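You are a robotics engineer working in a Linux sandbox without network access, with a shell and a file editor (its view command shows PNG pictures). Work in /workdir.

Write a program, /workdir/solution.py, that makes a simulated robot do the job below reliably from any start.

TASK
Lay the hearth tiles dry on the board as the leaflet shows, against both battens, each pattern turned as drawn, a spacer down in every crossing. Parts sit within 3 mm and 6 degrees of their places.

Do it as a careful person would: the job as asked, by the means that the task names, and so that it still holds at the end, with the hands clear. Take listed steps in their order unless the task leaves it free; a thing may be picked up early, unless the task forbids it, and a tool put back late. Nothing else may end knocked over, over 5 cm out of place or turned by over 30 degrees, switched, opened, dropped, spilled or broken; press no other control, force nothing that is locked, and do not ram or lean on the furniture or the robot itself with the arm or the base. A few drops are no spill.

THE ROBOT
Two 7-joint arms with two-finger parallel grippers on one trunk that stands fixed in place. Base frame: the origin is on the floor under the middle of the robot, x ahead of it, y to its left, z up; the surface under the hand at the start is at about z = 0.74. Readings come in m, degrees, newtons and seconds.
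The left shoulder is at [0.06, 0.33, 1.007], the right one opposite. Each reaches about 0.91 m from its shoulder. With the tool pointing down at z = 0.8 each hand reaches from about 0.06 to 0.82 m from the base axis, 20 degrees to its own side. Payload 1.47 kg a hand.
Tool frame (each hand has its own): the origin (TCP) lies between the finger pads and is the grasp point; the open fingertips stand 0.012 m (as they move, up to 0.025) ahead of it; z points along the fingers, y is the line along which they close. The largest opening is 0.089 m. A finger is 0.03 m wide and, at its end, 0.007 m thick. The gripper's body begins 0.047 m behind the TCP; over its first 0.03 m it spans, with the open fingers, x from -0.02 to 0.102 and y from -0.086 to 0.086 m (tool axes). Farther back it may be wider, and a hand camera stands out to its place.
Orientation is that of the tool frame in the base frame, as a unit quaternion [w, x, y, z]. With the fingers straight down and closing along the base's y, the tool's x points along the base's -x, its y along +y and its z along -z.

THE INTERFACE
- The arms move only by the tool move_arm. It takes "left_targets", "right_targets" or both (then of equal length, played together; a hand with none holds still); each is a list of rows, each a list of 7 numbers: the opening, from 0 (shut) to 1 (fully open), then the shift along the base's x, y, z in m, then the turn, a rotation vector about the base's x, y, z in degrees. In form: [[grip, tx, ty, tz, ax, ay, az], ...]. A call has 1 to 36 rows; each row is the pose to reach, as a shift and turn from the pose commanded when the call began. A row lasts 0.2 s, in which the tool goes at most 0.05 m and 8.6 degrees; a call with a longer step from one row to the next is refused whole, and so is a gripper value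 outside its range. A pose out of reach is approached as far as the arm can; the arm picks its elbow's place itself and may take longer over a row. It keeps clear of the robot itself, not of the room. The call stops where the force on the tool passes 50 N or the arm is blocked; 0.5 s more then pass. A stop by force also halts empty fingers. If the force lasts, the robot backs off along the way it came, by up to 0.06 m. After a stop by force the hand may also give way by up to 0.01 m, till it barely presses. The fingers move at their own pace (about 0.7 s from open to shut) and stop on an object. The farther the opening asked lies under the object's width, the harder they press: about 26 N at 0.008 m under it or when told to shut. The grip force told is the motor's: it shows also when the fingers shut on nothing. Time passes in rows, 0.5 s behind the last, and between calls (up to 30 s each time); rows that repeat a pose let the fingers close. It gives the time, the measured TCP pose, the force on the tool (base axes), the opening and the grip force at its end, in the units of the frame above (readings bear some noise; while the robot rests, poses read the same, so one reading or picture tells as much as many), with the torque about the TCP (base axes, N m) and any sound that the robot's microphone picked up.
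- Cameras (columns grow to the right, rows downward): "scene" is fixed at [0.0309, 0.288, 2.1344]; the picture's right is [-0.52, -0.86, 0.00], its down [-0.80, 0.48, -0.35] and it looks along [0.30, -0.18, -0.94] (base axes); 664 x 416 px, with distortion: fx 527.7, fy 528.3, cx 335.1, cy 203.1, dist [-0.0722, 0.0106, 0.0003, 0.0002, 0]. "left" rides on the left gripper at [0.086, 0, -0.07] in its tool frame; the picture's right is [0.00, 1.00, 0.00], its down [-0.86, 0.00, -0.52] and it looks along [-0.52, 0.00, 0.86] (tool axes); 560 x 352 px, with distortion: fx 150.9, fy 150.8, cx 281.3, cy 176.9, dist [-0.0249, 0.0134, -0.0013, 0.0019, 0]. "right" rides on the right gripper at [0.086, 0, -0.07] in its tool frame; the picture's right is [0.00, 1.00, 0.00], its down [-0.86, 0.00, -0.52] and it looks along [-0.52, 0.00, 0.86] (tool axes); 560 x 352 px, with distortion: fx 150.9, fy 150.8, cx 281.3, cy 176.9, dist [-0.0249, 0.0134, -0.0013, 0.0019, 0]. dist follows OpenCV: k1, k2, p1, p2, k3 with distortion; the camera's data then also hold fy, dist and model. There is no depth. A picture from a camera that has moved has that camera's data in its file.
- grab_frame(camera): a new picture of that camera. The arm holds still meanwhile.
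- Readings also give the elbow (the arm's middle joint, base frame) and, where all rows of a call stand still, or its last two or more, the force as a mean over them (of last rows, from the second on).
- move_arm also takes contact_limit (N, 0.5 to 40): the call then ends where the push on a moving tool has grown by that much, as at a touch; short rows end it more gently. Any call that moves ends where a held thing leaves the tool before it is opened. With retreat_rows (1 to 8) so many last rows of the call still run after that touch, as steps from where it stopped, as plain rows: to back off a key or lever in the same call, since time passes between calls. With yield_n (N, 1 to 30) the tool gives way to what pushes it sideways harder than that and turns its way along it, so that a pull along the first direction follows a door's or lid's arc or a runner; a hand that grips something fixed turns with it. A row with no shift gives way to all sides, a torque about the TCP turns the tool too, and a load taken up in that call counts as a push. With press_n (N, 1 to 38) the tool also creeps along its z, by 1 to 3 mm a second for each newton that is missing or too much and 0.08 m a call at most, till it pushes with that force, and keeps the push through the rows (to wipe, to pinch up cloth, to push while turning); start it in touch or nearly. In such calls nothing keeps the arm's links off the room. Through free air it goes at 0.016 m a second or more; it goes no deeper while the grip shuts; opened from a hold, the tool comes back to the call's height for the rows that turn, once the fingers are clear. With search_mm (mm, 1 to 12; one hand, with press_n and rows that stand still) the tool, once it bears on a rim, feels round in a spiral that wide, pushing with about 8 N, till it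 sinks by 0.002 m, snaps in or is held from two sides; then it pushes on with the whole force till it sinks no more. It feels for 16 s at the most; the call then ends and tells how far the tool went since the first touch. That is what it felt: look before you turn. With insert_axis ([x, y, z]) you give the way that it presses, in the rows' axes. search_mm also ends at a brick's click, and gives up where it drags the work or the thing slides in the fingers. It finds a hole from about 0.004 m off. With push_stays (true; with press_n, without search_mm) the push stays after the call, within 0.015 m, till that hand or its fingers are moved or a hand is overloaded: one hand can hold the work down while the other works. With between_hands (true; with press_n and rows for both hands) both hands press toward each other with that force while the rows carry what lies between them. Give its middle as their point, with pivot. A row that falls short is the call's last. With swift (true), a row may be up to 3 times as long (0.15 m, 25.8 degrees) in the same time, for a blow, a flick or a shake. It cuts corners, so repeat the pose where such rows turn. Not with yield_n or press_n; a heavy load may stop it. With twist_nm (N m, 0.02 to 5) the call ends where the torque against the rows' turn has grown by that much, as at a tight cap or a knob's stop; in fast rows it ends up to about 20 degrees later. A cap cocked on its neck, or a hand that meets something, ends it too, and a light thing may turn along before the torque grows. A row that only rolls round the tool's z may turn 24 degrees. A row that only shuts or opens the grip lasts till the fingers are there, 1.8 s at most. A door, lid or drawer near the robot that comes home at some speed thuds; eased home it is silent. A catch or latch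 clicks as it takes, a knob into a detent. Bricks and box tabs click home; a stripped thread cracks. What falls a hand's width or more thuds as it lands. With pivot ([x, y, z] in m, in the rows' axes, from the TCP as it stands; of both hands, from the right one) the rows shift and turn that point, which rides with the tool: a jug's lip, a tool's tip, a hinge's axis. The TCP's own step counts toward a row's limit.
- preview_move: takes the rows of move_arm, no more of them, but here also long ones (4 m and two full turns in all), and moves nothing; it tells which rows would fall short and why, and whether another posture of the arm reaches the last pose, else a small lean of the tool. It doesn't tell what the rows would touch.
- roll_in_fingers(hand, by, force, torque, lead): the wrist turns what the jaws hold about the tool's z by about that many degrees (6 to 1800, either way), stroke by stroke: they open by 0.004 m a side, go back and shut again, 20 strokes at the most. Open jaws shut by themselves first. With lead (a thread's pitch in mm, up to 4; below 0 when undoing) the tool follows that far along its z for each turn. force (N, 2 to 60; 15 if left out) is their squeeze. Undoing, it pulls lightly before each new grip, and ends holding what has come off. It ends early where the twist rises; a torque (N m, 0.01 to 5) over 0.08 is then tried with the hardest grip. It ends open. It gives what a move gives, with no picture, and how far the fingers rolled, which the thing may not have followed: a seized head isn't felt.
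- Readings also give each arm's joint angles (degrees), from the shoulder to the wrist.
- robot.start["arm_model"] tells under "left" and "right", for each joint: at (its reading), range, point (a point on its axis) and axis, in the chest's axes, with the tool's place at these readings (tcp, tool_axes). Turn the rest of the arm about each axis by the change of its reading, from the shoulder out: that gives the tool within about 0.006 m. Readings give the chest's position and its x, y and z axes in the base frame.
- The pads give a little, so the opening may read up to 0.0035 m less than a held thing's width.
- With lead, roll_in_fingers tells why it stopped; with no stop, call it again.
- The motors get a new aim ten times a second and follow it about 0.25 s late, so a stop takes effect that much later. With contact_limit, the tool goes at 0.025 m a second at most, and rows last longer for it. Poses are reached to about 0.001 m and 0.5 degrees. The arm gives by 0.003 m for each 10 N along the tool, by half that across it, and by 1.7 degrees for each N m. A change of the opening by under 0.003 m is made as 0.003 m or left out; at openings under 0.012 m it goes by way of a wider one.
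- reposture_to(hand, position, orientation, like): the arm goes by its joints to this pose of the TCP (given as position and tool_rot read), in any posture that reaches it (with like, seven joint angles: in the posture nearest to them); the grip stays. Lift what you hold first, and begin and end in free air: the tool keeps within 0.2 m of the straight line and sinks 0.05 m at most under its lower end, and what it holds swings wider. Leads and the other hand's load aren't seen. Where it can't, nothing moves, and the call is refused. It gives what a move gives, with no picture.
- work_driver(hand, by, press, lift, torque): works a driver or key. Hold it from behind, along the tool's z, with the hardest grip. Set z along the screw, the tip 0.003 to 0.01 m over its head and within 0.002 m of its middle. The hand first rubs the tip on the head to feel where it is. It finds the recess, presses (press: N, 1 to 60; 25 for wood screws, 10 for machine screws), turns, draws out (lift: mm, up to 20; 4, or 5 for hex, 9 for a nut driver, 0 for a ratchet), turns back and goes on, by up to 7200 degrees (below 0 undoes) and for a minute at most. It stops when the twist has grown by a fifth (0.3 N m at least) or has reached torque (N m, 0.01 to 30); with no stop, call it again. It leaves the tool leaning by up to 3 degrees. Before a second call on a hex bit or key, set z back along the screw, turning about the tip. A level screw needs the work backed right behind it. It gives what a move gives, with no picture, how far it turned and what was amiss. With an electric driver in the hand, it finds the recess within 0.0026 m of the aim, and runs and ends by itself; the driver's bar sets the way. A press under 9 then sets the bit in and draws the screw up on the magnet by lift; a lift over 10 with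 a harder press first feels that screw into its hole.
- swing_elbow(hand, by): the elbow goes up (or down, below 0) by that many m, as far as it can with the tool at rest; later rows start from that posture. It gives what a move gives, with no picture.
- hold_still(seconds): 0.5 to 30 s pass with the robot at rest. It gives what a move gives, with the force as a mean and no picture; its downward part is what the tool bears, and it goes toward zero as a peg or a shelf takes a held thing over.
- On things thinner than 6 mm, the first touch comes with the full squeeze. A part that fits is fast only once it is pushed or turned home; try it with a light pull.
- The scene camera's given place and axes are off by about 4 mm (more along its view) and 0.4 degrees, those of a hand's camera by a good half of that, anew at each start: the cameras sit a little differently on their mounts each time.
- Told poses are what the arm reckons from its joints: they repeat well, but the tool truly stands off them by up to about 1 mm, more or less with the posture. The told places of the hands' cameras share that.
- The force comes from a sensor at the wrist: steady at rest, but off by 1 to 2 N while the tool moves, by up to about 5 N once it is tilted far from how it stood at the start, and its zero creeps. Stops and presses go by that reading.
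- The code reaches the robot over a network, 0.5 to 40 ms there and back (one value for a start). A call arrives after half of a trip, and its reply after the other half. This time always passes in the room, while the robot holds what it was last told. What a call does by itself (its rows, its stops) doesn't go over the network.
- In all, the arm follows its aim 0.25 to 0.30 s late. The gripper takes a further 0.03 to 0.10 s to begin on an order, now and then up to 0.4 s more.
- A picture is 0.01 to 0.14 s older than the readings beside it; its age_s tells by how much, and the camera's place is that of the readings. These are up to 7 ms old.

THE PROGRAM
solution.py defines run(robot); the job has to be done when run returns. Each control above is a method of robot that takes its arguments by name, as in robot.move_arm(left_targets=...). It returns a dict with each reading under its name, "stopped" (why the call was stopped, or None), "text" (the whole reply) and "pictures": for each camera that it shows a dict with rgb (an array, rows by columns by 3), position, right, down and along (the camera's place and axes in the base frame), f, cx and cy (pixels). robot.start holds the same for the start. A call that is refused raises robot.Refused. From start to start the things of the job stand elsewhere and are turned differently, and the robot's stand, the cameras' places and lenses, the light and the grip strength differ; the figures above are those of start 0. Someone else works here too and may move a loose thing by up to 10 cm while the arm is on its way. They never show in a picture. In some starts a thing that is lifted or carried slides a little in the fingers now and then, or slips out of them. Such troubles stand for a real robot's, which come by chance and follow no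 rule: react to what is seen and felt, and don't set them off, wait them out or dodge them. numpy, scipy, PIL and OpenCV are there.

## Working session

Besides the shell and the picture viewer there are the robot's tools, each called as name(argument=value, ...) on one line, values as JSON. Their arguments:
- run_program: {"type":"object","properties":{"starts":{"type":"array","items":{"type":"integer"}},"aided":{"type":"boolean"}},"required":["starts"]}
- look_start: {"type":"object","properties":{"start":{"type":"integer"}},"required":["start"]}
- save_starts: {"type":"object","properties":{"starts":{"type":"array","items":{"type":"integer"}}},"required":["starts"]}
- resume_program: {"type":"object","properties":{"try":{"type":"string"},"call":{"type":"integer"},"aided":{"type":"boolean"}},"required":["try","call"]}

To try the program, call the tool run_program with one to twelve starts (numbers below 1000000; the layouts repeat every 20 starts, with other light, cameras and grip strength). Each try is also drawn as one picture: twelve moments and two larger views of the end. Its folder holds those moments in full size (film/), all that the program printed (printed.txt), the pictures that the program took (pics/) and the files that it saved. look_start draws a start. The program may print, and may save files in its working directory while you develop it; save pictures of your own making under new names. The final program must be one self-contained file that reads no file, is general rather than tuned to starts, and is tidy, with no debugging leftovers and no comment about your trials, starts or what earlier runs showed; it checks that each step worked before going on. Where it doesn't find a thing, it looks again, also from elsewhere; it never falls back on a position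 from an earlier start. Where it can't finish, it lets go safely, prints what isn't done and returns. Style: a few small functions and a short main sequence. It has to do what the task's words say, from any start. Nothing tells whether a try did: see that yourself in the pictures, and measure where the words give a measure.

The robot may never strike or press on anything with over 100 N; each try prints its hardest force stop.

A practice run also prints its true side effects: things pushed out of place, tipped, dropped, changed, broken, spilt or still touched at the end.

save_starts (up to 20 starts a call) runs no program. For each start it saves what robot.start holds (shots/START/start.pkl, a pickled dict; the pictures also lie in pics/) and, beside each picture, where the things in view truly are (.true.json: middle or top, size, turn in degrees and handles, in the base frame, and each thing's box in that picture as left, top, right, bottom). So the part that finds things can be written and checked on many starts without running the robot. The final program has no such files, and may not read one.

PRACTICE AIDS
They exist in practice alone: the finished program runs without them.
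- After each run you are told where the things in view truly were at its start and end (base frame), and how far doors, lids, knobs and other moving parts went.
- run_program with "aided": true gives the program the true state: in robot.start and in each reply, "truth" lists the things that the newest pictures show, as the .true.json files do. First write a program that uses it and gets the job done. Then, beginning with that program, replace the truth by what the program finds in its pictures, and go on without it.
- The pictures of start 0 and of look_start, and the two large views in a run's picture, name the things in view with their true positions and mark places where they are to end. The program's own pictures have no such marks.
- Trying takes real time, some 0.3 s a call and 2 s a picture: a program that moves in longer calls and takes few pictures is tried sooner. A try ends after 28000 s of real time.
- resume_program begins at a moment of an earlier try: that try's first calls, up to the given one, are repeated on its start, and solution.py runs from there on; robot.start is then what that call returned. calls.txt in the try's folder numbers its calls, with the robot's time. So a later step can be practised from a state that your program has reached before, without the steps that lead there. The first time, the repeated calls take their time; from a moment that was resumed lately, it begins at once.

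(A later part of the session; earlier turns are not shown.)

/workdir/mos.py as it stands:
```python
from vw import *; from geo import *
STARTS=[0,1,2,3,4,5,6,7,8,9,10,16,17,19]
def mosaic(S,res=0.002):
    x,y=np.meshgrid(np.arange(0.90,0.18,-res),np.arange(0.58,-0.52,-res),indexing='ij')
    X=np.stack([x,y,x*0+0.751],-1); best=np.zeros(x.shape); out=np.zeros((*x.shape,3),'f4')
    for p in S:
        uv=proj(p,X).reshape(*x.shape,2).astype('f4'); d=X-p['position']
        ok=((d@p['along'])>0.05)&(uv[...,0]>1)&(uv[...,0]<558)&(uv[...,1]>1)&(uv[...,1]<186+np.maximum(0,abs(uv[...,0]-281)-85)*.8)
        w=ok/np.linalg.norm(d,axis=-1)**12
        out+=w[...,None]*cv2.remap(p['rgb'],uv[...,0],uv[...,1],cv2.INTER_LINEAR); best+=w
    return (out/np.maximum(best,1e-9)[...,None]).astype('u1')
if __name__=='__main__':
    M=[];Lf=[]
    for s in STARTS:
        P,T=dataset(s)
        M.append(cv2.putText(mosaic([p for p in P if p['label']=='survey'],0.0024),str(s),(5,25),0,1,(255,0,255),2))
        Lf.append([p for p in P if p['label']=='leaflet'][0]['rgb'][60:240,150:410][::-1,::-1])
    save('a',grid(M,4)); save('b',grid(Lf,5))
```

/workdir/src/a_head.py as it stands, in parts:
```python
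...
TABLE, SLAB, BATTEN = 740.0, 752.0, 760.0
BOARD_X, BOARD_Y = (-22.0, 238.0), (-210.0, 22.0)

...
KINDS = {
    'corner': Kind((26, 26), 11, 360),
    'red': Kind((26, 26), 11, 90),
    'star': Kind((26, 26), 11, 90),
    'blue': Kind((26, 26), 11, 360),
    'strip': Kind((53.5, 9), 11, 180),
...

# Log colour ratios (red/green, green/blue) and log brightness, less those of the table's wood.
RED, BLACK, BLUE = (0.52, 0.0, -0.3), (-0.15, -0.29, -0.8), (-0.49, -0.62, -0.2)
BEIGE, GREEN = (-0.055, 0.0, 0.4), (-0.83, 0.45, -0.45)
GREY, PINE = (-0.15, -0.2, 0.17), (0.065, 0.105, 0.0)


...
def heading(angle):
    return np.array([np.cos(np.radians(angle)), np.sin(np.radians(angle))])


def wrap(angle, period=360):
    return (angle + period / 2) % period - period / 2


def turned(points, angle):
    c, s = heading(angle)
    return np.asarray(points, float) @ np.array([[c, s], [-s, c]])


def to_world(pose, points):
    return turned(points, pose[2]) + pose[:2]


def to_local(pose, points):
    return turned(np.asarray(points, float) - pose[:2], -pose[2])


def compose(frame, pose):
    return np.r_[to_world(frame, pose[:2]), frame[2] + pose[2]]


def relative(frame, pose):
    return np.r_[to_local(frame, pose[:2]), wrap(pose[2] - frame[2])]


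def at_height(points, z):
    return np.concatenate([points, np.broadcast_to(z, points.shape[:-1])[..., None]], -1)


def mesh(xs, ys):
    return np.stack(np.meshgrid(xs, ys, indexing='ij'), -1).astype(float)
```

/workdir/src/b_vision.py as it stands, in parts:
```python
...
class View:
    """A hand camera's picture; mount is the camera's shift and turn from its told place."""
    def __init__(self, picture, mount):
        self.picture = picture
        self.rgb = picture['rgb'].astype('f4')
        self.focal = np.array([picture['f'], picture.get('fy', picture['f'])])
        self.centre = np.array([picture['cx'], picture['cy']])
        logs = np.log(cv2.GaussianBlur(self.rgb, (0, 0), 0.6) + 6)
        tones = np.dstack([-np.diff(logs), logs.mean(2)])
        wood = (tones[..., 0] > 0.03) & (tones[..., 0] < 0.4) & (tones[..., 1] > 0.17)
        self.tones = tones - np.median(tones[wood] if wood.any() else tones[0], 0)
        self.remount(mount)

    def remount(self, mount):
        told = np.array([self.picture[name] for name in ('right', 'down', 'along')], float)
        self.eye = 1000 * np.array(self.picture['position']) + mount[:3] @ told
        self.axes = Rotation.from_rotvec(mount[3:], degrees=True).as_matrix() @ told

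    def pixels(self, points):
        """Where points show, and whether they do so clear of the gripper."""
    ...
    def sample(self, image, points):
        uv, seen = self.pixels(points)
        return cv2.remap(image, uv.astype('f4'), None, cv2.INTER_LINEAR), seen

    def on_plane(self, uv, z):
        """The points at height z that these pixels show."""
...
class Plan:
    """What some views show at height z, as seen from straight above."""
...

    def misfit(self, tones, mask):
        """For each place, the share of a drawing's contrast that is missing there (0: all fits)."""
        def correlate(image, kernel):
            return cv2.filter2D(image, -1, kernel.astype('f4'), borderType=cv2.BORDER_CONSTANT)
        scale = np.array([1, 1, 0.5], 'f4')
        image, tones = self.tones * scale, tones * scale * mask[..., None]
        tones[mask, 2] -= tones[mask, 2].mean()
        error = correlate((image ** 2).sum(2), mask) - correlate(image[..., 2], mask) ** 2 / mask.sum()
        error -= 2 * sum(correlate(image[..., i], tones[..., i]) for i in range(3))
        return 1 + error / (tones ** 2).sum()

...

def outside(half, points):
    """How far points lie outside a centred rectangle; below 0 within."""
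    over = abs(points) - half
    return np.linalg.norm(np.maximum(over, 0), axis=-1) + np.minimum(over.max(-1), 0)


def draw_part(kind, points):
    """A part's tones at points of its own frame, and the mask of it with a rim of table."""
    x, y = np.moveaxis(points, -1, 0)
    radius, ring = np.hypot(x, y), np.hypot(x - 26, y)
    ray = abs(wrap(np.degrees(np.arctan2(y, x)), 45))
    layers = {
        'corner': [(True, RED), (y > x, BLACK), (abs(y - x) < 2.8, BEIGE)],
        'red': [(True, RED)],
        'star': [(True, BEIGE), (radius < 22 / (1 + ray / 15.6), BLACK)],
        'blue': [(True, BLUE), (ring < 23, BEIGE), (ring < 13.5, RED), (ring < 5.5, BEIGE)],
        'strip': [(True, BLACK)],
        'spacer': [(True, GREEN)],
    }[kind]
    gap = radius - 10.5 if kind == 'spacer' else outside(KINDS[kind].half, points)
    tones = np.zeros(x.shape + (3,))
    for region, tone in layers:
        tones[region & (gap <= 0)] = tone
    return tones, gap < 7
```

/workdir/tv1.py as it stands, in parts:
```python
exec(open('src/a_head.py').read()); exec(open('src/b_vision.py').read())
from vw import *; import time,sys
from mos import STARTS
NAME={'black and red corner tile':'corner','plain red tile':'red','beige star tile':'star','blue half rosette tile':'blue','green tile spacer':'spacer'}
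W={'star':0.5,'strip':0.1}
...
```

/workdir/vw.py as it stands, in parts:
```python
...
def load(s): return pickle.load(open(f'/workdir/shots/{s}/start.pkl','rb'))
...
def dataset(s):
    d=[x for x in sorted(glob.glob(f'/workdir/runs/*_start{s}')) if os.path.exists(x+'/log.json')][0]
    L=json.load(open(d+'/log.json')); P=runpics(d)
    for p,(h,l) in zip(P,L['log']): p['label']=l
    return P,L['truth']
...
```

```bash
cd /workdir && python - <<'EOF'
s=open('src/b_vision.py').read()
a=s.index('    def misfit(self'); b=s.index('def outside(')
s=s[:a]+'''    def misfit(self, tones, mask, shade):
        """For each place, 1 less its correlation with a drawing; shade weighs the brightness."""
        def correlate(image, kernel):
            return cv2.filter2D(image, -1, kernel.astype('f4'), borderType=cv2.BORDER_CONSTANT)
        scale = np.array([1, 1, shade], 'f4')
        image, tones = self.tones * scale, tones * scale * mask[..., None]
        tones[mask, 2] -= tones[mask, 2].mean()
        power = correlate((image ** 2).sum(2), mask) - correlate(image[..., 2], mask) ** 2 / mask.sum()
        shared = sum(correlate(image[..., i], tones[..., i]) for i in range(3))
        own = (tones ** 2).sum()
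        return 1 - shared / np.sqrt(own * np.maximum(power, 0.4 * own))

    def matches(self, draw, radius, yaws, shade, worst):
        """(misfit, pose) of the places where draw(points) fits, best first."""
        span = np.arange(-(radius // self.step), radius // self.step + 1) * self.step
        misfits = np.array([self.misfit(*draw(turned(mesh(span, span), -yaw)), shade) for yaw in yaws])
        best = misfits.min(0)
        peaks = (best == ndimage.minimum_filter(best, 9)) & (best < worst)
        found = [(best[i, j], np.r_[self.xy[i, j], yaws[misfits[:, i, j].argmin()]])
                 for i, j in np.argwhere(peaks)]
        return sorted(found, key=lambda match: match[0])


'''+s[b:]
s+='''
def draw_board(points, laid):
    """The board's tones with the parts laid so far, at points about its middle."""
    gap = outside(BOARD_HALF, points)
    points = points + BOARD_MIDDLE
    tones = np.zeros(gap.shape + (3,))
    tones[gap <= 0] = PINE
    tones[(gap <= 0) & (points[..., 0] > 0) & (points[..., 1] < 0)] = GREY
    for kind, pose in laid:
        local = to_local(pose, points)
        covered = outside(KINDS[kind].half, local) <= 0
        tones[covered] = draw_part(kind, local)[0][covered]
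    return tones, gap < 12


# ---------------------------------------------------------------- edges

def edge(start, end, z, pitch):
    """Rows (x, y, z, normal x, normal y) along an edge; the normal points to its right."""
    start, end = np.array(start, float), np.array(end, float)
    length = np.linalg.norm(end - start)
    count = max(1, round(length / pitch))
    points = start + np.outer((np.arange(count) + 0.5) / count, end - start)
    return np.c_[at_height(points, z), np.tile(turned((end - start) / length, -90), (count, 1))]


def box_outline(half, pose, base, top, eye):
    """A box's outline as seen from eye: the foot of a side that faces it, else that side's top."""
    rows = []
    for quarter in range(4):
        out, across = half[quarter % 2], half[1 - quarter % 2]
        ends = turned([(out, 1 - across), (out, across - 1)], 90 * quarter)
        facing = to_local(pose, eye[:2]) @ heading(90 * quarter) > out
        rows.append(edge(*ends, base if facing else top, min(across / 1.5, 7)))
    return np.vstack(rows)


def board_outline():
    (left, near), (right, far) = BOARD_MIDDLE - BOARD_HALF, BOARD_MIDDLE + BOARD_HALF
    return np.vstack([edge((3, near), (right - 3, near), SLAB, 8),
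                      edge((right, near + 3), (right, -3), SLAB, 8),
                      edge((right - 3, far), (left + 3, far), BATTEN, 8),
                      edge((left, far - 3), (left, near + 3), BATTEN, 8)])


def edge_profiles(view, outline, pose, span):
    """The strength of the picture's edges across each row of an outline, at the offsets in span."""
    points, normals = to_world(pose, outline[:, :2]), turned(outline[:, 3:], pose[2])
    grid = (points[:, None, None] + normals[:, None, None] * span[:, None, None]
            + turned(normals, 90)[:, None, None] * np.linspace(-2.5, 2.5, 5)[:, None])
    grid = at_height(grid, outline[:, 2, None, None]).reshape(len(outline), -1, 3)
    colours, seen = view.sample(view.rgb, grid)
    colours = colours.reshape(len(outline), len(span), -1, 3).mean(2)
    slope = ndimage.gaussian_filter1d(colours, 0.5 / (span[1] - span[0]), axis=1, order=1)
    return np.linalg.norm(slope, axis=-1), seen.all(1)


def lever(outline):
    """How far each row of an outline moves across itself for each unit of (x, y, yaw)."""
    arm = turned(outline[:, :2], 90) * np.pi / 180
    return np.c_[outline[:, 3:], (arm * outline[:, 3:]).sum(1)]


def snap(view, outline, pose, shift, turn):
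    """The pose within that shift and turn at which an outline lies on the strongest edges."""
    arms = lever(outline)
    reach = shift + turn * abs(arms[:, 2]).max() + 1
    span = np.arange(-reach, reach, 0.25)
    strength, seen = edge_profiles(view, outline, pose, span)
    strength = np.sqrt(strength)
    shifts = np.linspace(-shift, shift, 2 * int(shift / 0.5) + 1)
    tries = np.stack(np.meshgrid(shifts, shifts, np.linspace(-turn, turn, 21)), -1).reshape(-1, 3)
    score = -1e-3 * np.linalg.norm(tries, axis=1)
    for arm, row in zip(arms[seen], strength[seen]):
        score += np.interp(tries @ arm, span, row)
    return compose(pose, tries[score.argmax()])


def trace(view, outline, pose):
    """The rows of an outline that have an edge close by, the edge's pixels and their weights."""
    span = np.linspace(-2.4, 2.4, 33)
    strength, seen = edge_profiles(view, outline, pose, span)
    peak = (strength * np.exp(-(span / 2.5) ** 2)).argmax(1).clip(2, len(span) - 3)
    window = peak[:, None] + np.arange(-2, 3)
    curve = np.polyfit(span[:5] - span[2], np.take_along_axis(strength, window, 1).T, 2)
    vertex = -curve[1] / np.minimum(2 * curve[0], -1e-6)
    found = seen & (abs(vertex) < 0.6) & (curve[2] > 0.25)
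    offset = (span[peak] + vertex)[found, None]
    rows = outline[found]
    points = at_height(to_world(pose, rows[:, :2] + rows[:, 3:] * offset), rows[:, 2])
    uv = view.pixels(points)[0]
    aside = points + at_height(turned(rows[:, 3:], pose[2]), 0.0)
    return rows, uv, np.minimum(np.linalg.norm(view.pixels(aside)[0] - uv, axis=1), 1.0)


def gaps(view, traced, pose):
    """How far the traced edges lie off the outline at this pose, weighted."""
    rows, uv, weights = traced
    points = to_local(pose, view.on_plane(uv, rows[:, 2]))
    return ((points - rows[:, :2]) * rows[:, 3:]).sum(1) * weights


def fit(view, outline, pose, shift, turn):
    """The outline's pose, and the normals of the rows that bear it out."""
    pose = snap(view, outline, pose, shift, turn)
    traced = trace(view, outline, pose)
    if len(traced[0]) < 4:
        return pose, np.zeros((0, 2))
    step = optimize.least_squares(lambda d: np.r_[gaps(view, traced, pose + d), 0.1 * d],
                                  np.zeros(3), loss='cauchy', f_scale=0.25).x
    return pose + step, traced[0][abs(gaps(view, traced, pose + step)) < 0.5, 3:]


def calibrate(views, poses):
    """The camera's mount and the board's pose that all these views of the board agree on."""
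    traces = [trace(view, BOARD_OUTLINE, pose) for view, pose in zip(views, poses)]

    def errors(guess):
        for view in views:
            view.remount(guess[:6])
        return np.concatenate([gaps(view, traced, guess[6:]) for view, traced in zip(views, traces)])

    start = np.r_[np.zeros(6), poses[0]]
    rough = optimize.least_squares(errors, start, loss='soft_l1', f_scale=0.5).x
    best = optimize.least_squares(lambda g: np.r_[errors(g), g[:6] * [.05, .05, .05, .5, .5, .5]],
                                  rough, loss='cauchy', f_scale=0.3).x
    return best[:6], best[6:], errors(best)


BOARD_OUTLINE = board_outline()
'''
open('src/b_vision.py','w').write(s)
h=open('src/a_head.py').read()
h=h.replace("BOARD_X, BOARD_Y = (-22.0, 238.0), (-210.0, 22.0)","BOARD_MIDDLE, BOARD_HALF = np.array([108.0, -94.0]), np.array([130.0, 116.0])")
open('src/a_head.py','w').write(h)
EOF
cat > tv3.py <<'EOF'
exec(open('src/a_head.py').read()); exec(open('src/b_vision.py').read())
from vw import *; import time,sys
from mos import STARTS
np.set_printoptions(precision=2,suppress=True,linewidth=200)
import pickle; CAL={}
for s in STARTS:
  P,T=dataset(s)
  for cam in ('right','left'):
    t0=time.time()
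    V=[View(p,np.zeros(6)) for p in P if p['label']=='survey' and p['cam']==cam]
    plan=Plan(V,(180,-400),(880,400),752,4)
    m=plan.matches(lambda p:draw_board(p,[]),190,np.arange(0,360,4),0.1,0.9)
    b=compose(m[0][1],np.r_[-BOARD_MIDDLE,0])
    C=[View(p,np.zeros(6)) for p in P if p['label']=='cal' and p['cam']==cam]
    poses=[]
    for v in C:
        b,n=fit(v,BOARD_OUTLINE,b,8,2.5) ; poses.append(b)
    for it in range(2):
        mount,b,e=calibrate(C,poses); poses=[b]*len(C)
    CAL[s,cam]=mount,b
    per=[relative(b,fit(v,BOARD_OUTLINE,b,2,0.5)[0]) for v in C]
    c=compose(b,np.r_[BOARD_MIDDLE,0]); c[2]=wrap(c[2])
    print(s,cam[0],f'{m[0][0]:.2f} {m[1][0]:.2f}',c-np.r_[np.array(T[0]['centre'][:2])*1000,T[0]['yaw']],mount,f'mad {np.median(abs(e))*1.48:.2f} n{len(e)}',np.std([to_world(p,BOARD_MIDDLE) for p in per],0),f'{time.time()-t0:.1f}s')
pickle.dump(CAL,open('cal.pkl','wb'))
EOF
python tv3.py
```

```text
0 r 0.04 0.09 [-0.65 -0.66  0.26] [ 0.36  0.13 -0.23 -0.06  0.19  0.01] mad 0.14 n378 [0.13 0.08] 1.6s
0 l 0.04 0.08 [-1.16  0.08  0.25] [ 1.47 -1.1   2.01 -0.03 -0.23 -0.22] mad 0.16 n371 [0.1  0.17] 1.7s
1 r 0.03 0.08 [-0.46 -1.12 -0.4 ] [ 1.96 -0.95  2.74 -0.02 -0.04  0.01] mad 0.23 n366 [0.33 0.21] 1.7s
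1 l 0.03 0.14 [-0.63 -1.63 -0.53] [ 2.29  0.37 -0.45 -0.18  0.07 -0.07] mad 0.15 n372 [0.06 0.11] 1.6s
2 r 0.03 0.06 [-0.57 -1.07  0.3 ] [ 1.91  0.71 -2.25  0.11  0.03 -0.38] mad 0.17 n375 [0.2  0.13] 1.6s
2 l 0.03 0.06 [-1.17 -0.68  0.39] [ 2.12  2.06  0.59  0.19 -0.   -0.04] mad 0.13 n370 [0.04 0.09] 1.6s
3 r 0.04 0.09 [0.29 0.44 0.6 ] [ 0.83  0.3   3.28 -0.13 -0.22  0.11] mad 0.16 n363 [0.15 0.1 ] 1.6s
3 l 0.06 0.09 [1.93 0.26 0.67] [-0.88  0.53  0.68  0.15 -0.34  0.35] mad 0.16 n384 [0.17 0.2 ] 1.5s
4 r 0.03 0.06 [-0.37  0.78  0.32] [-2.11  2.07 -0.28 -0.12  0.05 -0.02] mad 0.17 n374 [0.18 0.09] 1.6s
4 l 0.03 0.05 [ 0.3  -0.01  0.28] [-0.31  1.49  3.15 -0.01 -0.39  0.12] mad 0.20 n350 [0.12 0.16] 1.6s
5 r 0.03 0.16 [-1.21  0.49  0.15] [ 1.42  1.25  3.05  0.08 -0.2   0.12] mad 0.18 n365 [0.35 0.08] 1.6s
5 l 0.16 0.18 [-0.88 -0.15  0.13] [-0.34 -0.47  2.97  0.18  0.07  0.14] mad 0.24 n366 [0.18 0.24] 1.7s
6 r 0.76 0.78 [-0.    0.42  0.06] [-0.03  1.3   2.03  0.24  0.21  0.03] mad 0.21 n356 [0.11 0.17] 1.6s
6 l 0.04 0.06 [ 0.36 -0.53  0.1 ] [-0.32  2.52  3.51  0.02 -0.29  0.24] mad 0.19 n362 [0.15 0.14] 1.6s
7 r 0.03 0.24 [-0.71  0.1   0.  ] [-0.51  0.73 -3.27 -0.17 -0.06 -0.04] mad 0.15 n386 [0.14 0.12] 1.6s
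7 l 0.12 0.20 [-0.51 -0.11 -6.07] [13.33 -0.67 -2.38  0.05  4.54 -3.77] mad 0.39 n296 [0.83 2.77] 1.8s
8 r 0.04 0.12 [-0.16 -0.25 -0.09] [ 1.26 -0.47  4.09  0.01 -0.07  0.25] mad 0.15 n281 [0.19 0.15] 1.5s
8 l 0.04 0.16 [-0.7   0.61  0.01] [ 0.34  1.66 -0.11 -0.09 -0.2   0.31] mad 0.22 n365 [0.14 0.23] 1.6s
9 r 0.04 0.13 [-0.88 -0.93  0.08] [ 2.65 -1.15 -1.98  0.07 -0.27  0.05] mad 0.20 n384 [0.23 0.24] 1.7s
9 l 0.04 0.16 [-2.01 -0.02  0.08] [ 0.75 -2.39 -1.62 -0.02  0.13  0.15] mad 0.20 n398 [0.19 0.12] 1.6s
10 r 0.03 0.08 [ 0.25  0.12 -0.18] [-2.05  0.34  4.19 -0.02 -0.23  0.17] mad 0.17 n354 [0.23 0.26] 1.6s
10 l 0.04 0.05 [ 0.81  0.36 -0.43] [ 0.2   1.12  1.18 -0.28 -0.22 -0.1 ] mad 0.23 n361 [0.41 0.12] 1.6s
16 r 0.05 0.06 [ 0.34 -0.55 -0.54] [ 2.48 -1.07 -1.67  0.17 -0.3  -0.12] mad 0.19 n296 [0.16 0.15] 1.6s
16 l 0.05 0.07 [ 0.95  0.42 -0.35] [-0.41 -1.55  2.37 -0.12 -0.05  0.31] mad 0.17 n368 [0.11 0.16] 1.5s
17 r 0.04 0.08 [ 0.3  -0.56 -0.46] [-0.82  0.44 -6.83  0.09 -0.35 -0.09] mad 0.19 n417 [0.22 0.08] 1.6sTraceback (most recent call last):
  File "/workdir/tv3.py", line 19, in <module>
    mount,b,e=calibrate(C,poses); poses=[b]*len(C)
              ~~~~~~~~~^^^^^^^^^
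  File "<string>", line 236, in calibrate
    return func(*args, **kwargs)
    vector_fun = VectorFunction(
        fun_wrapped,
    ...<6 lines>...
        workers=workers
    )
    self._update_fun()
    ~~~~~~~~~~~~~~~~^^
    self.f = self.fun_wrapped(xp_copy(self.x))
             ~~~~~~~~~~~~~~~~^^^^^^^^^^^^^^^^^
    return np.atleast_1d(self.fun(x))
                         ~~~~~~~~^^^
    return self.f(x, *self.args, **self.kwargs)
           ~~~~~~^^^^^^^^^^^^^^^^^^^^^^^^^^^^^^
  File "<string>", line 233, in errors
  File "<string>", line 211, in gaps
  File "<string>", line 43, in on_plane
cv2.error: OpenCV(4.12.0) /io/opencv/modules/calib3d/src/undistort.dispatch.cpp:347: error: (-215:Assertion failed) CV_IS_MAT(_src) && CV_IS_MAT(_dst) && (_src->rows == 1 || _src->cols == 1) && (_dst->rows == 1 || _dst->cols == 1) && _src->cols + _src->rows - 1 == _dst->rows + _dst->cols - 1 && (CV_MAT_TYPE(_src->type) == CV_32FC2 || CV_MAT_TYPE(_src->type) == CV_64FC2) && (CV_MAT_TYPE(_dst->type) == CV_32FC2 || CV_MAT_TYPE(_dst->type) == CV_64FC2) in function 'cvUndistortPointsInternal'
```

```bash
cd /workdir && python - <<'EOF'
s=open('src/b_vision.py').read()
s=s.replace("""        wood = (tones[..., 0] > 0.03) & (tones[..., 0] < 0.4) & (tones[..., 1] > 0.17)
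        self.tones = tones - np.median(tones[wood] if wood.any() else tones[0], 0)
""","""        wood = np.median(tones[305:345, 200:360], (0, 1)) + WOOD_OVER_WHITE
        alike = np.linalg.norm((tones - wood)[..., :2], axis=-1) < 0.1
        self.tones = tones - (np.median(tones[alike], 0) if alike.any() else wood.astype('f4'))
""")
open('src/b_vision.py','w').write(s)
h=open('src/a_head.py').read()
h=h.replace("GREY, PINE = (-0.15, -0.2, 0.17), (0.065, 0.105, 0.0)","GREY, PINE = (-0.15, -0.2, 0.17), (0.065, 0.105, 0.0)\nWOOD_OVER_WHITE = (0.145, 0.245, -0.5)  # the table's wood against the gripper's white body")
open('src/a_head.py','w').write(h)
EOF
cat > tv4.py <<'EOF'
exec(open('src/a_head.py').read()); exec(open('src/b_vision.py').read())
from vw import *; import time,sys
from mos import STARTS
np.set_printoptions(precision=1,suppress=True,linewidth=200)
for s in STARTS:
  P,T=dataset(s)
  for cam in ('right','left'):
    t0=time.time()
    v=[View(p,np.zeros(6)) for p in P if p['label']=='cal' and p['cam']==cam][0]
    plan=Plan([v],v.eye[:2]-300,v.eye[:2]+300,752,4)
    m=plan.matches(lambda p:draw_board(p,[]),190,np.arange(0,360,3),0.1,0.5)
    txt=''
    for f,p in m[:3]:
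        b=compose(p,np.r_[-BOARD_MIDDLE,0])
        b,n=fit(v,BOARD_OUTLINE,b,7,2.5)
        c=compose(b,np.r_[BOARD_MIDDLE,0]); c[2]=wrap(c[2])
        txt+=f' | {f:.2f} n{len(n)} {c-np.r_[np.array(T[0]["centre"][:2])*1000,T[0]["yaw"]]}'
    print(s,cam[0],txt)
EOF
python tv4.py
```

```text
0 r  | 0.06 n56 [-0.2  0.5  0.3] | 0.10 n56 [-23.3 -20.8 180.3] | 0.41 n15 [ 74.6 -15.  266. ]
0 l  | 0.04 n18 [ 2.2  4.  -0.5] | 0.06 n56 [-20.1 -20.3 180.2] | 0.43 n17 [ 94.3 -27.5 263.8]
1 r  | 0.05 n32 [-1.5  3.3 -0.5] | 0.09 n54 [-25.3 -19.5 179.5] | 0.14 n26 [-38.6   9.   89.6]
1 l  | 0.03 n60 [ 1.7  4.4 -0.5] | 0.08 n51 [-22.3 -23.5 179.6] | 0.35 n30 [280.4  71.2   2.4]
2 r  | 0.06 n27 [-4.2 -0.   0.5] | 0.49 n14 [254.  -60.7 165.8] | 0.50 n14 [-204.6    9.1   81. ]
2 l  | 0.04 n56 [ 1.1 -2.1  0.4] | 0.08 n42 [-20.6 -25.9 180.5]
3 r  | 0.05 n26 [-0.3  1.9  0.3] | 0.08 n46 [-22.5 -18.6 180.4] | 0.39 n7 [-200.8   21.3   86.9]
3 l  | 0.04 n58 [ 2.1 -1.2  0.2] | 0.06 n50 [-19.5 -24.1 180.3] | 0.46 n31 [-202.2    6.3   85.3]
4 r  | 0.05 n38 [1.5 0.9 0.3] | 0.08 n54 [-19.9 -20.  180.4] | 0.13 n21 [-37.   18.3  90.4]
4 l  | 0.03 n25 [ 0.9 -3.2 -0. ] | 0.06 n47 [-19.  -24.3 180. ] | 0.13 n36 [-35.4   9.4  90.2]
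5 r  | 0.06 n30 [-2.5  7.  -0.2] | 0.11 n54 [-25.3 -16.1 180. ] | 0.16 n35 [-36.7  17.9  90.1]
5 l  | 0.04 n29 [ 0.  -0.3  0.1] | 0.08 n58 [-22.9 -21.5 180.1] | 0.38 n31 [271.6 119.3   1.5]
6 r  | 0.05 n43 [ 1.2  4.9 -0.3] | 0.08 n59 [-23.1 -13.4 180.1] | 0.15 n42 [-33.8  26.3  90.1]
6 l  | 0.04 n25 [ 1.1 -2.9 -0.9] | 0.07 n48 [-22.7 -18.4 179.7] | 0.37 n32 [283.8  86.6  11.2]
7 r  | 0.06 n33 [-2.   2.8  0. ] | 0.44 n19 [262.2  -4.3  -2.7] | 0.45 n12 [228.7 -47.4 169.5]
7 l  | 0.04 n47 [-2.9  4.5 -0.4] | 0.43 n21 [231.5 -18.4 182.2] | 0.45 n14 [240.8 153.5  93.4]
8 r  | 0.05 n33 [ 0.6  6.5 -0.4] | 0.38 n10 [-206.9   21.8   89.3] | 0.45 n14 [-206.3   72.    88.8]
8 l  | 0.03 n50 [ 0.2  4.  -0.5] | 0.47 n39 [-202.6   88.7   90. ] | 0.47 n36 [-202.8   12.6   89.9]
9 r  | 0.06 n62 [-5.1 -3.  -0.1] | 0.39 n13 [-196.1   13.6   83.4] | 0.42 n11 [-215.3  -34.9  178.8]
9 l  | 0.04 n61 [-2.1  2.9 -0. ] | 0.07 n49 [-23.7 -19.8 180.1] | 0.38 n21 [-195.6   12.7   84.2]
10 r  | 0.04 n47 [ 3.1  3.8 -0.4] | 0.05 n58 [  19.4  -17.5 -180.5] | 0.12 n51 [-11.8 -34.   89.5]
10 l  | 0.03 n78 [ 1.9 -0.  -0.4] | 0.05 n63 [  21.7  -17.5 -180.5] | 0.12 n51 [ -9.7 -34.1  89.6]
16 r  | 0.07 n57 [-3.9  0.7 -0.6] | 0.43 n38 [258.9  12.2  -1.2] | 0.44 n12 [-192.    13.5   88.5]
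16 l  | 0.04 n36 [ 1.8  2.5 -0.7] | 0.06 n55 [-22.2 -25.  179.2] | 0.48 n37 [233.9  -2.2 179.3]
17 r  | 0.06 n42 [-3.8 -4.8 -0.7] | 0.38 n14 [-189.9   13.8   93.4] | 0.38 n29 [-204.9  -95.6  183.9]
17 l  | 0.04 n35 [ 4.9  1.1 -0.4] | 0.06 n53 [-20.5 -23.1 179.5] | 0.47 n35 [-195.5   17.6   94.2]
19 r  | 0.05 n57 [-1.9  5.2 -0.1] | 0.10 n72 [-25.2 -17.2 180. ] | 0.44 n17 [-193.5   24.    90.1]
19 l  | 0.04 n40 [32.8  2.7 -0.3] | 0.05 n62 [  9.6 -21.4 179.9] | 0.12 n39 [-4.1 20.1 89.6]
```

```bash
cd /workdir && python -c "
from vw import *
S=load(0); m=S['arm_model']['left']
import pprint; pprint.pprint(m,width=200)
print([k for k in S])
"; cat probe3.py | head -50; cat runs/004_start10/printed.txt | head -40
```

```text
{'at': [77.23, -26.15, -43.88, 114.71, -17.85, 85.08, -141.95],
 'axis': [[0.0, 0.0, -1.0], [0.9753, 0.221, 0.0], [0.0974, -0.4299, -0.8976], [0.5655, 0.7661, -0.3055], [-0.7847, 0.6138, 0.0865], [0.6161, 0.7877, -0.0001], [0.0007, -0.0004, 1.0]],
 'point': [[0.06, 0.33, 0.0], [0.06, 0.33, 0.0], [0.0315, 0.4559, 0.263], [0.0745, 0.4309, 0.2797], [0.3629, 0.2354, 0.3235], [0.3629, 0.2354, 0.3235], [0.4227, 0.1886, 0.2265]],
 'range': [[-175.0, 175.0], [-116.0, 118.0], [-175.0, 175.0], [-3.0, 181.0], [-175.0, 175.0], [-95.0, 178.0], [-175.0, 175.0]],
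 'slides': [False, False, False, False, False, False, False],
 'tcp': [0.4226, 0.1887, 0.0767],
 'tool_axes': [[-1.0, -0.0003, 0.0007], [-0.0003, 1.0, 0.0004], [-0.0007, 0.0004, -1.0]]}
['stopped', 'text', 'time', 'left_position', 'left_tool_rot', 'left_contact_force', 'left_moment', 'left_opening', 'left_gripper_force', 'left_joint angles', 'left_elbow', 'right_position', 'right_tool_rot', 'right_contact_force', 'right_moment', 'right_opening', 'right_gripper_force', 'right_joint angles', 'right_elbow', 'chest position', 'chest axes', 'pictures', 'arm_model']
def run(robot):
    a=P(robot)
    a.go('right',[0.35,-0.45,1.0])
    a.go('left',[0.45,0.1,0.85],DOWN,g=0,hold=2)
    for yaw in (0,90):
      for z in (0.77,0.82,0.9):
        for ang in (0,-20,-40):
          out=[]
          for d in (0.66,0.68,0.70,0.71,0.72,0.73,0.74,0.76,0.78):
            t=np.array([0.06+d*np.cos(np.radians(ang)),0.33+d*np.sin(np.radians(ang)),z])-a.pose('left')[0]
            r=robot.preview_move(left_targets=[[0,*map(float,t),0,0,yaw]])
            out.append((d,r['text'][:70] if yaw or z!=0.77 or ang else r['text']))
          if yaw==0 and z==0.77 and ang==0:
              print(r.keys()); [print(o) for o in out]
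          else: print(yaw,z,ang,[d for d,t in out if t==out[0][1]][-1])
    # touches
    def touch(x,y,z0,g):
        a.go('left',[x,y,z0+0.03],DOWN,g=g,hold=3)
        a.go('left',[x,y,z0],DOWN,hold=1)
        f0=a.last['left_contact_force']
        r=a.go('left',[x,y,z0-0.018],DOWN,step=0.0006,contact_limit=3)
        print('touch',x,y,g,r['left_position'],f0,r['left_contact_force'],r['left_opening'])
        r=robot.hold_still(seconds=0.6); a.last=r; print('  ',r['left_position'],r['left_contact_force'])
        a.go('left',[x,y,z0+0.04],DOWN)
    touch(0.47,-0.05,0.785,0)
    touch(0.47,-0.05,0.785,0.135)
    touch(0.47,-0.05,0.785,0.58)
    touch(0.47,-0.05,0.785,0.70)
    touch(0.47,-0.05,0.780,1)
    touch(0.47,0.05,0.795,0)
    touch(0.54,0.085,0.80,0) if 0 else None
    touch(0.53,0.28,0.775,0)
    touch(0.24,0.11,0.775,0)
    # small corrections
    a.go('left',[0.47,0,0.82],DOWN,hold=1)
    for d in ([0,0,0],[.0003,0,0],[.0003,0,0],[.0003,0,0],[-.0003,0,0],[-.0003,0,0],[-.0003,0,0],[0,.0003,0],[0,.0003,0],[0,.0003,0],[0,-.0003,0],[0,-.0003,0],[0,-.0003,0],[.03,0,0],[-.03,0,0],[0,.03,0],[0,-.03,0],[0,0,.03],[0,0,-.03],[0,0,-.01],[0,0,-.01],[0,0,0]):
        r=robot.move_arm(left_targets=[[0,*d,0,0,0]]*2); print(d,r['left_position'],r['left_tool_rot'],r['time'])
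time: 4.9
left_position: [0.3962, 0.1667, 0.7809]
left_tool_rot: [-0.003, 0.062, 0.998, 0.001]
left_contact_force: [-0.1, 0.1, 0.2]
left_mean force: [-0.2, 0.01, 0.41]
left_moment: [-0.03, -0.01, 0.0]
left_opening: 0.012
left_gripper_force: 26.1
left_joint angles: [29.3, 3.9, -3.3, 148.6, 0.5, 27.9, -161.6]
left_elbow: [0.1241, 0.2969, 1.2961]
right_position: [0.4446, -0.2956, 1.0182]
right_tool_rot: [0.001, -0.001, 1.0, -0.001]
right_contact_force: [-0.2, -0.1, -0.2]
right_mean force: [-0.11, 0.06, -0.25]
right_moment: [0.02, -0.02, 0.0]
right_opening: 0.0887
right_gripper_force: 0.0
right_joint angles: [75.8, -37.3, -55.5, 124.8, -30.6, 80.1, -147.7]
right_elbow: [0.0639, -0.4901, 1.258]
left joints allow a turn about the tool's z of: [10.0, -340.0]
chest position: [0.0001, -0.0001, 1.007]
chest axes: [[1.0, 0.0, 0.0], [0.0, 1.0, 0.0], [0.0, 0.0, 1.0]]
time: 12.8
left_position: [0.42, 0.1672, 1.0503]
left_tool_rot: [0.003, -0.001, 1.0, -0.002]
left_contact_force: [-0.6, 0.1, -0.1]
left_moment: [0.0, -0.1, 0.0]
left_opening: 0.012
left_gripper_force: 26.5
left_joint angles: [27.9, -16.6, -3.1, 120.4, -0.9, 75.9, -154.8]
left_elbow: [0.0319, 0.348, 1.3031]
right_position: [0.4206, 0.0355, 0.9188]
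right_tool_rot: [0.501, -0.499, -0.501, -0.499]
right_contact_force: [1.0, -0.9, 0.5]
right_moment: [0.02, 0.11, 0.17]
right_opening: 0.0887
right_gripper_force: 0.1
right_joint angles: [124.3, -84.7, -95.8, 140.4, 53.6, 9.5, -145.2]
right_elbow: [0.268, -0.5421, 1.029]
right joints allow a turn about the tool's z of: [330.0, -120.0]
```

```bash
cd /workdir && python - <<'EOF'
s=open('src/b_vision.py').read()
s=s.replace("'spacer': [(True, GREEN)],","'spacer': [(True, DARK_GREEN), (outside(KNOB, points) <= 0, GREEN)],")
open('src/b_vision.py','w').write(s)
h=open('src/a_head.py').read()
h=h.replace("BEIGE, GREEN = (-0.055, 0.0, 0.4), (-0.83, 0.45, -0.45)","BEIGE, GREEN, DARK_GREEN = (-0.055, 0.0, 0.4), (-0.83, 0.45, -0.1), (-0.83, 0.45, -0.75)")
h=h.replace("# Log colour","KNOB = (6, 6)\n\n# Log colour")
open('src/a_head.py','w').write(h)
EOF
cat > tv5.py <<'EOF'
exec(open('src/a_head.py').read()); exec(open('src/b_vision.py').read())
from vw import *; import time,sys,pickle
from mos import STARTS
np.set_printoptions(precision=1,suppress=True,linewidth=200)
CAL=pickle.load(open('cal.pkl','rb')) if os.path.exists('cal.pkl') else {}
NAME={'black and red corner tile':'corner','plain red tile':'red','beige star tile':'star','blue half rosette tile':'blue','green tile spacer':'spacer'}
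res={}
for s in STARTS[:11]:
  P,T=dataset(s)
  for p in P:
    if '[' not in p['label']: continue
    i=p['label'].index('['); c=eval(p['label'][i:]); k=NAME[p['label'][:i]]; K=KINDS[k]
    t=[t for t in T if t['centre']==c][0]
    v=View(p,np.zeros(6)); c=np.array(c[:2])*1000
    plan=Plan([v],c-70,c+70,TABLE+K.height,1.0 if k=='spacer' else 1.5)
    m=plan.matches(lambda p:draw_part(k,p),np.hypot(*K.half)+8,np.arange(0,K.symmetry,7.5),{'star':.5,'spacer':.6}.get(k,.2),0.6)
    m=[x for x in m if np.linalg.norm(x[1][:2]-c)<15]
    if not m: print(s,k,'none'); continue
    f,q=m[0]
    half=KNOB if k=='spacer' else K.half
    o=box_outline(half,q,TABLE+(K.height if k=='spacer' else 0),TABLE+K.height,v.eye)
    q2,n=fit(v,o,q,3,7)
    res.setdefault(k,[]).append(f'{f:.2f}/{wrap(q[2]-t["yaw"],K.symmetry):.0f}/{wrap(q2[2]-t["yaw"],K.symmetry):.1f}/{np.linalg.norm(q2[:2]-q[:2]):.1f}/{len(n)}')
for k in res: print(k,'  '.join(res[k]))
EOF
python tv5.py
```

```text
3 corner none
4 corner none
red 0.03/-0/0.6/1.3/23  0.03/-1/0.3/0.2/27  0.03/-1/-0.1/1.1/21  0.03/-2/0.1/0.5/22  0.04/-4/0.0/1.3/14  0.04/3/-0.5/1.4/23  0.04/4/0.2/0.2/18  0.03/-2/-0.4/0.8/28  0.02/0/-0.5/1.0/21  0.03/-4/-0.4/0.5/21  0.03/-2/-0.6/0.8/24  0.04/2/-0.1/0.3/19  0.05/4/-0.2/0.4/23  0.05/-2/-0.2/0.3/27  0.03/2/0.3/1.8/14  0.04/-2/2.8/1.4/10  0.04/-4/-0.5/0.5/14  0.04/-2/-0.3/1.2/21  0.03/-3/-0.6/1.2/17  0.05/2/0.3/0.6/25  0.04/2/-0.5/0.6/28  0.03/-2/-0.4/1.3/21
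corner 0.04/-0/-0.3/0.2/24  0.05/2/0.2/0.8/24  0.05/1/-0.3/0.4/22  0.07/-2/0.2/0.3/25  0.08/-4/-0.2/1.6/12  0.05/1/0.4/0.5/24  0.05/2/-0.3/0.9/18  0.05/2/0.1/1.0/14  0.06/-2/0.3/0.8/26  0.05/-2/-0.3/1.2/24  0.09/-4/0.5/1.0/25  0.07/-2/0.7/1.0/26  0.05/0/0.3/0.8/13  0.06/-2/-0.6/2.4/8  0.07/-2/-0.3/0.9/17  0.05/-0/-0.0/1.1/13  0.07/-4/-0.1/0.8/19  0.06/-2/-0.2/0.5/25  0.06/2/-0.1/0.9/26  0.05/-2/-0.4/0.8/22
blue 0.04/-2/0.1/1.3/28  0.03/1/-0.1/1.3/21  0.03/-1/-0.0/1.1/14  0.03/0/-0.3/1.2/15  0.04/-2/0.2/0.9/21  0.05/2/-0.9/1.4/17  0.03/2/0.2/0.7/22  0.04/2/-0.1/0.7/28  0.05/4/-0.1/0.8/21  0.04/2/0.1/1.1/14  0.03/-2/-0.0/1.1/21  0.03/0/0.0/1.3/21
star 0.15/3/1.5/0.6/16  0.23/-3/-0.1/0.7/28  0.18/0/0.2/0.9/25  0.21/3/-0.6/0.4/28  0.21/3/-0.0/1.1/14  0.26/2/-0.6/1.4/14  0.17/2/-0.4/1.7/14  0.19/2/-0.2/0.8/28  0.23/-2/-0.5/0.7/28  0.20/-2/-0.0/0.6/28
spacer 0.09/5/-0.4/2.8/7  0.09/2/1.5/3.0/6  0.10/-0/0.6/0.9/6  0.11/0/1.2/2.1/6  0.11/2/0.9/2.2/6  0.11/2/-1.4/1.8/7  0.12/1/-0.1/2.2/6  0.11/-2/-0.2/1.2/6  0.11/0/-0.4/1.4/5  0.10/2/-0.3/0.6/6  0.10/2/-0.2/0.9/6  0.10/-8/-2.4/1.2/6  0.10/-2/-0.8/2.7/6  0.09/3/0.9/0.6/6  0.09/3/-1.1/2.3/6  0.10/-4/0.3/3.3/5  0.11/2/-0.6/3.5/6  0.10/-5/-0.2/2.9/6  0.09/-4/-1.6/2.2/6  0.11/6/-1.3/1.9/6  0.10/3/1.7/1.1/6  0.13/-8/-3.3/0.7/5  0.12/2/1.8/2.2/5  0.12/-4/-2.6/0.7/5  0.10/-0/0.1/0.4/6  0.11/-2/-2.4/0.9/6  0.12/3/-0.9/2.0/8  0.12/4/2.4/1.3/6  0.13/-4/-0.3/3.4/6  0.12/-1/0.3/0.6/6  0.12/-0/1.1/3.0/8  0.11/-1/0.3/3.3/6  0.11/-4/-0.1/3.4/6
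```

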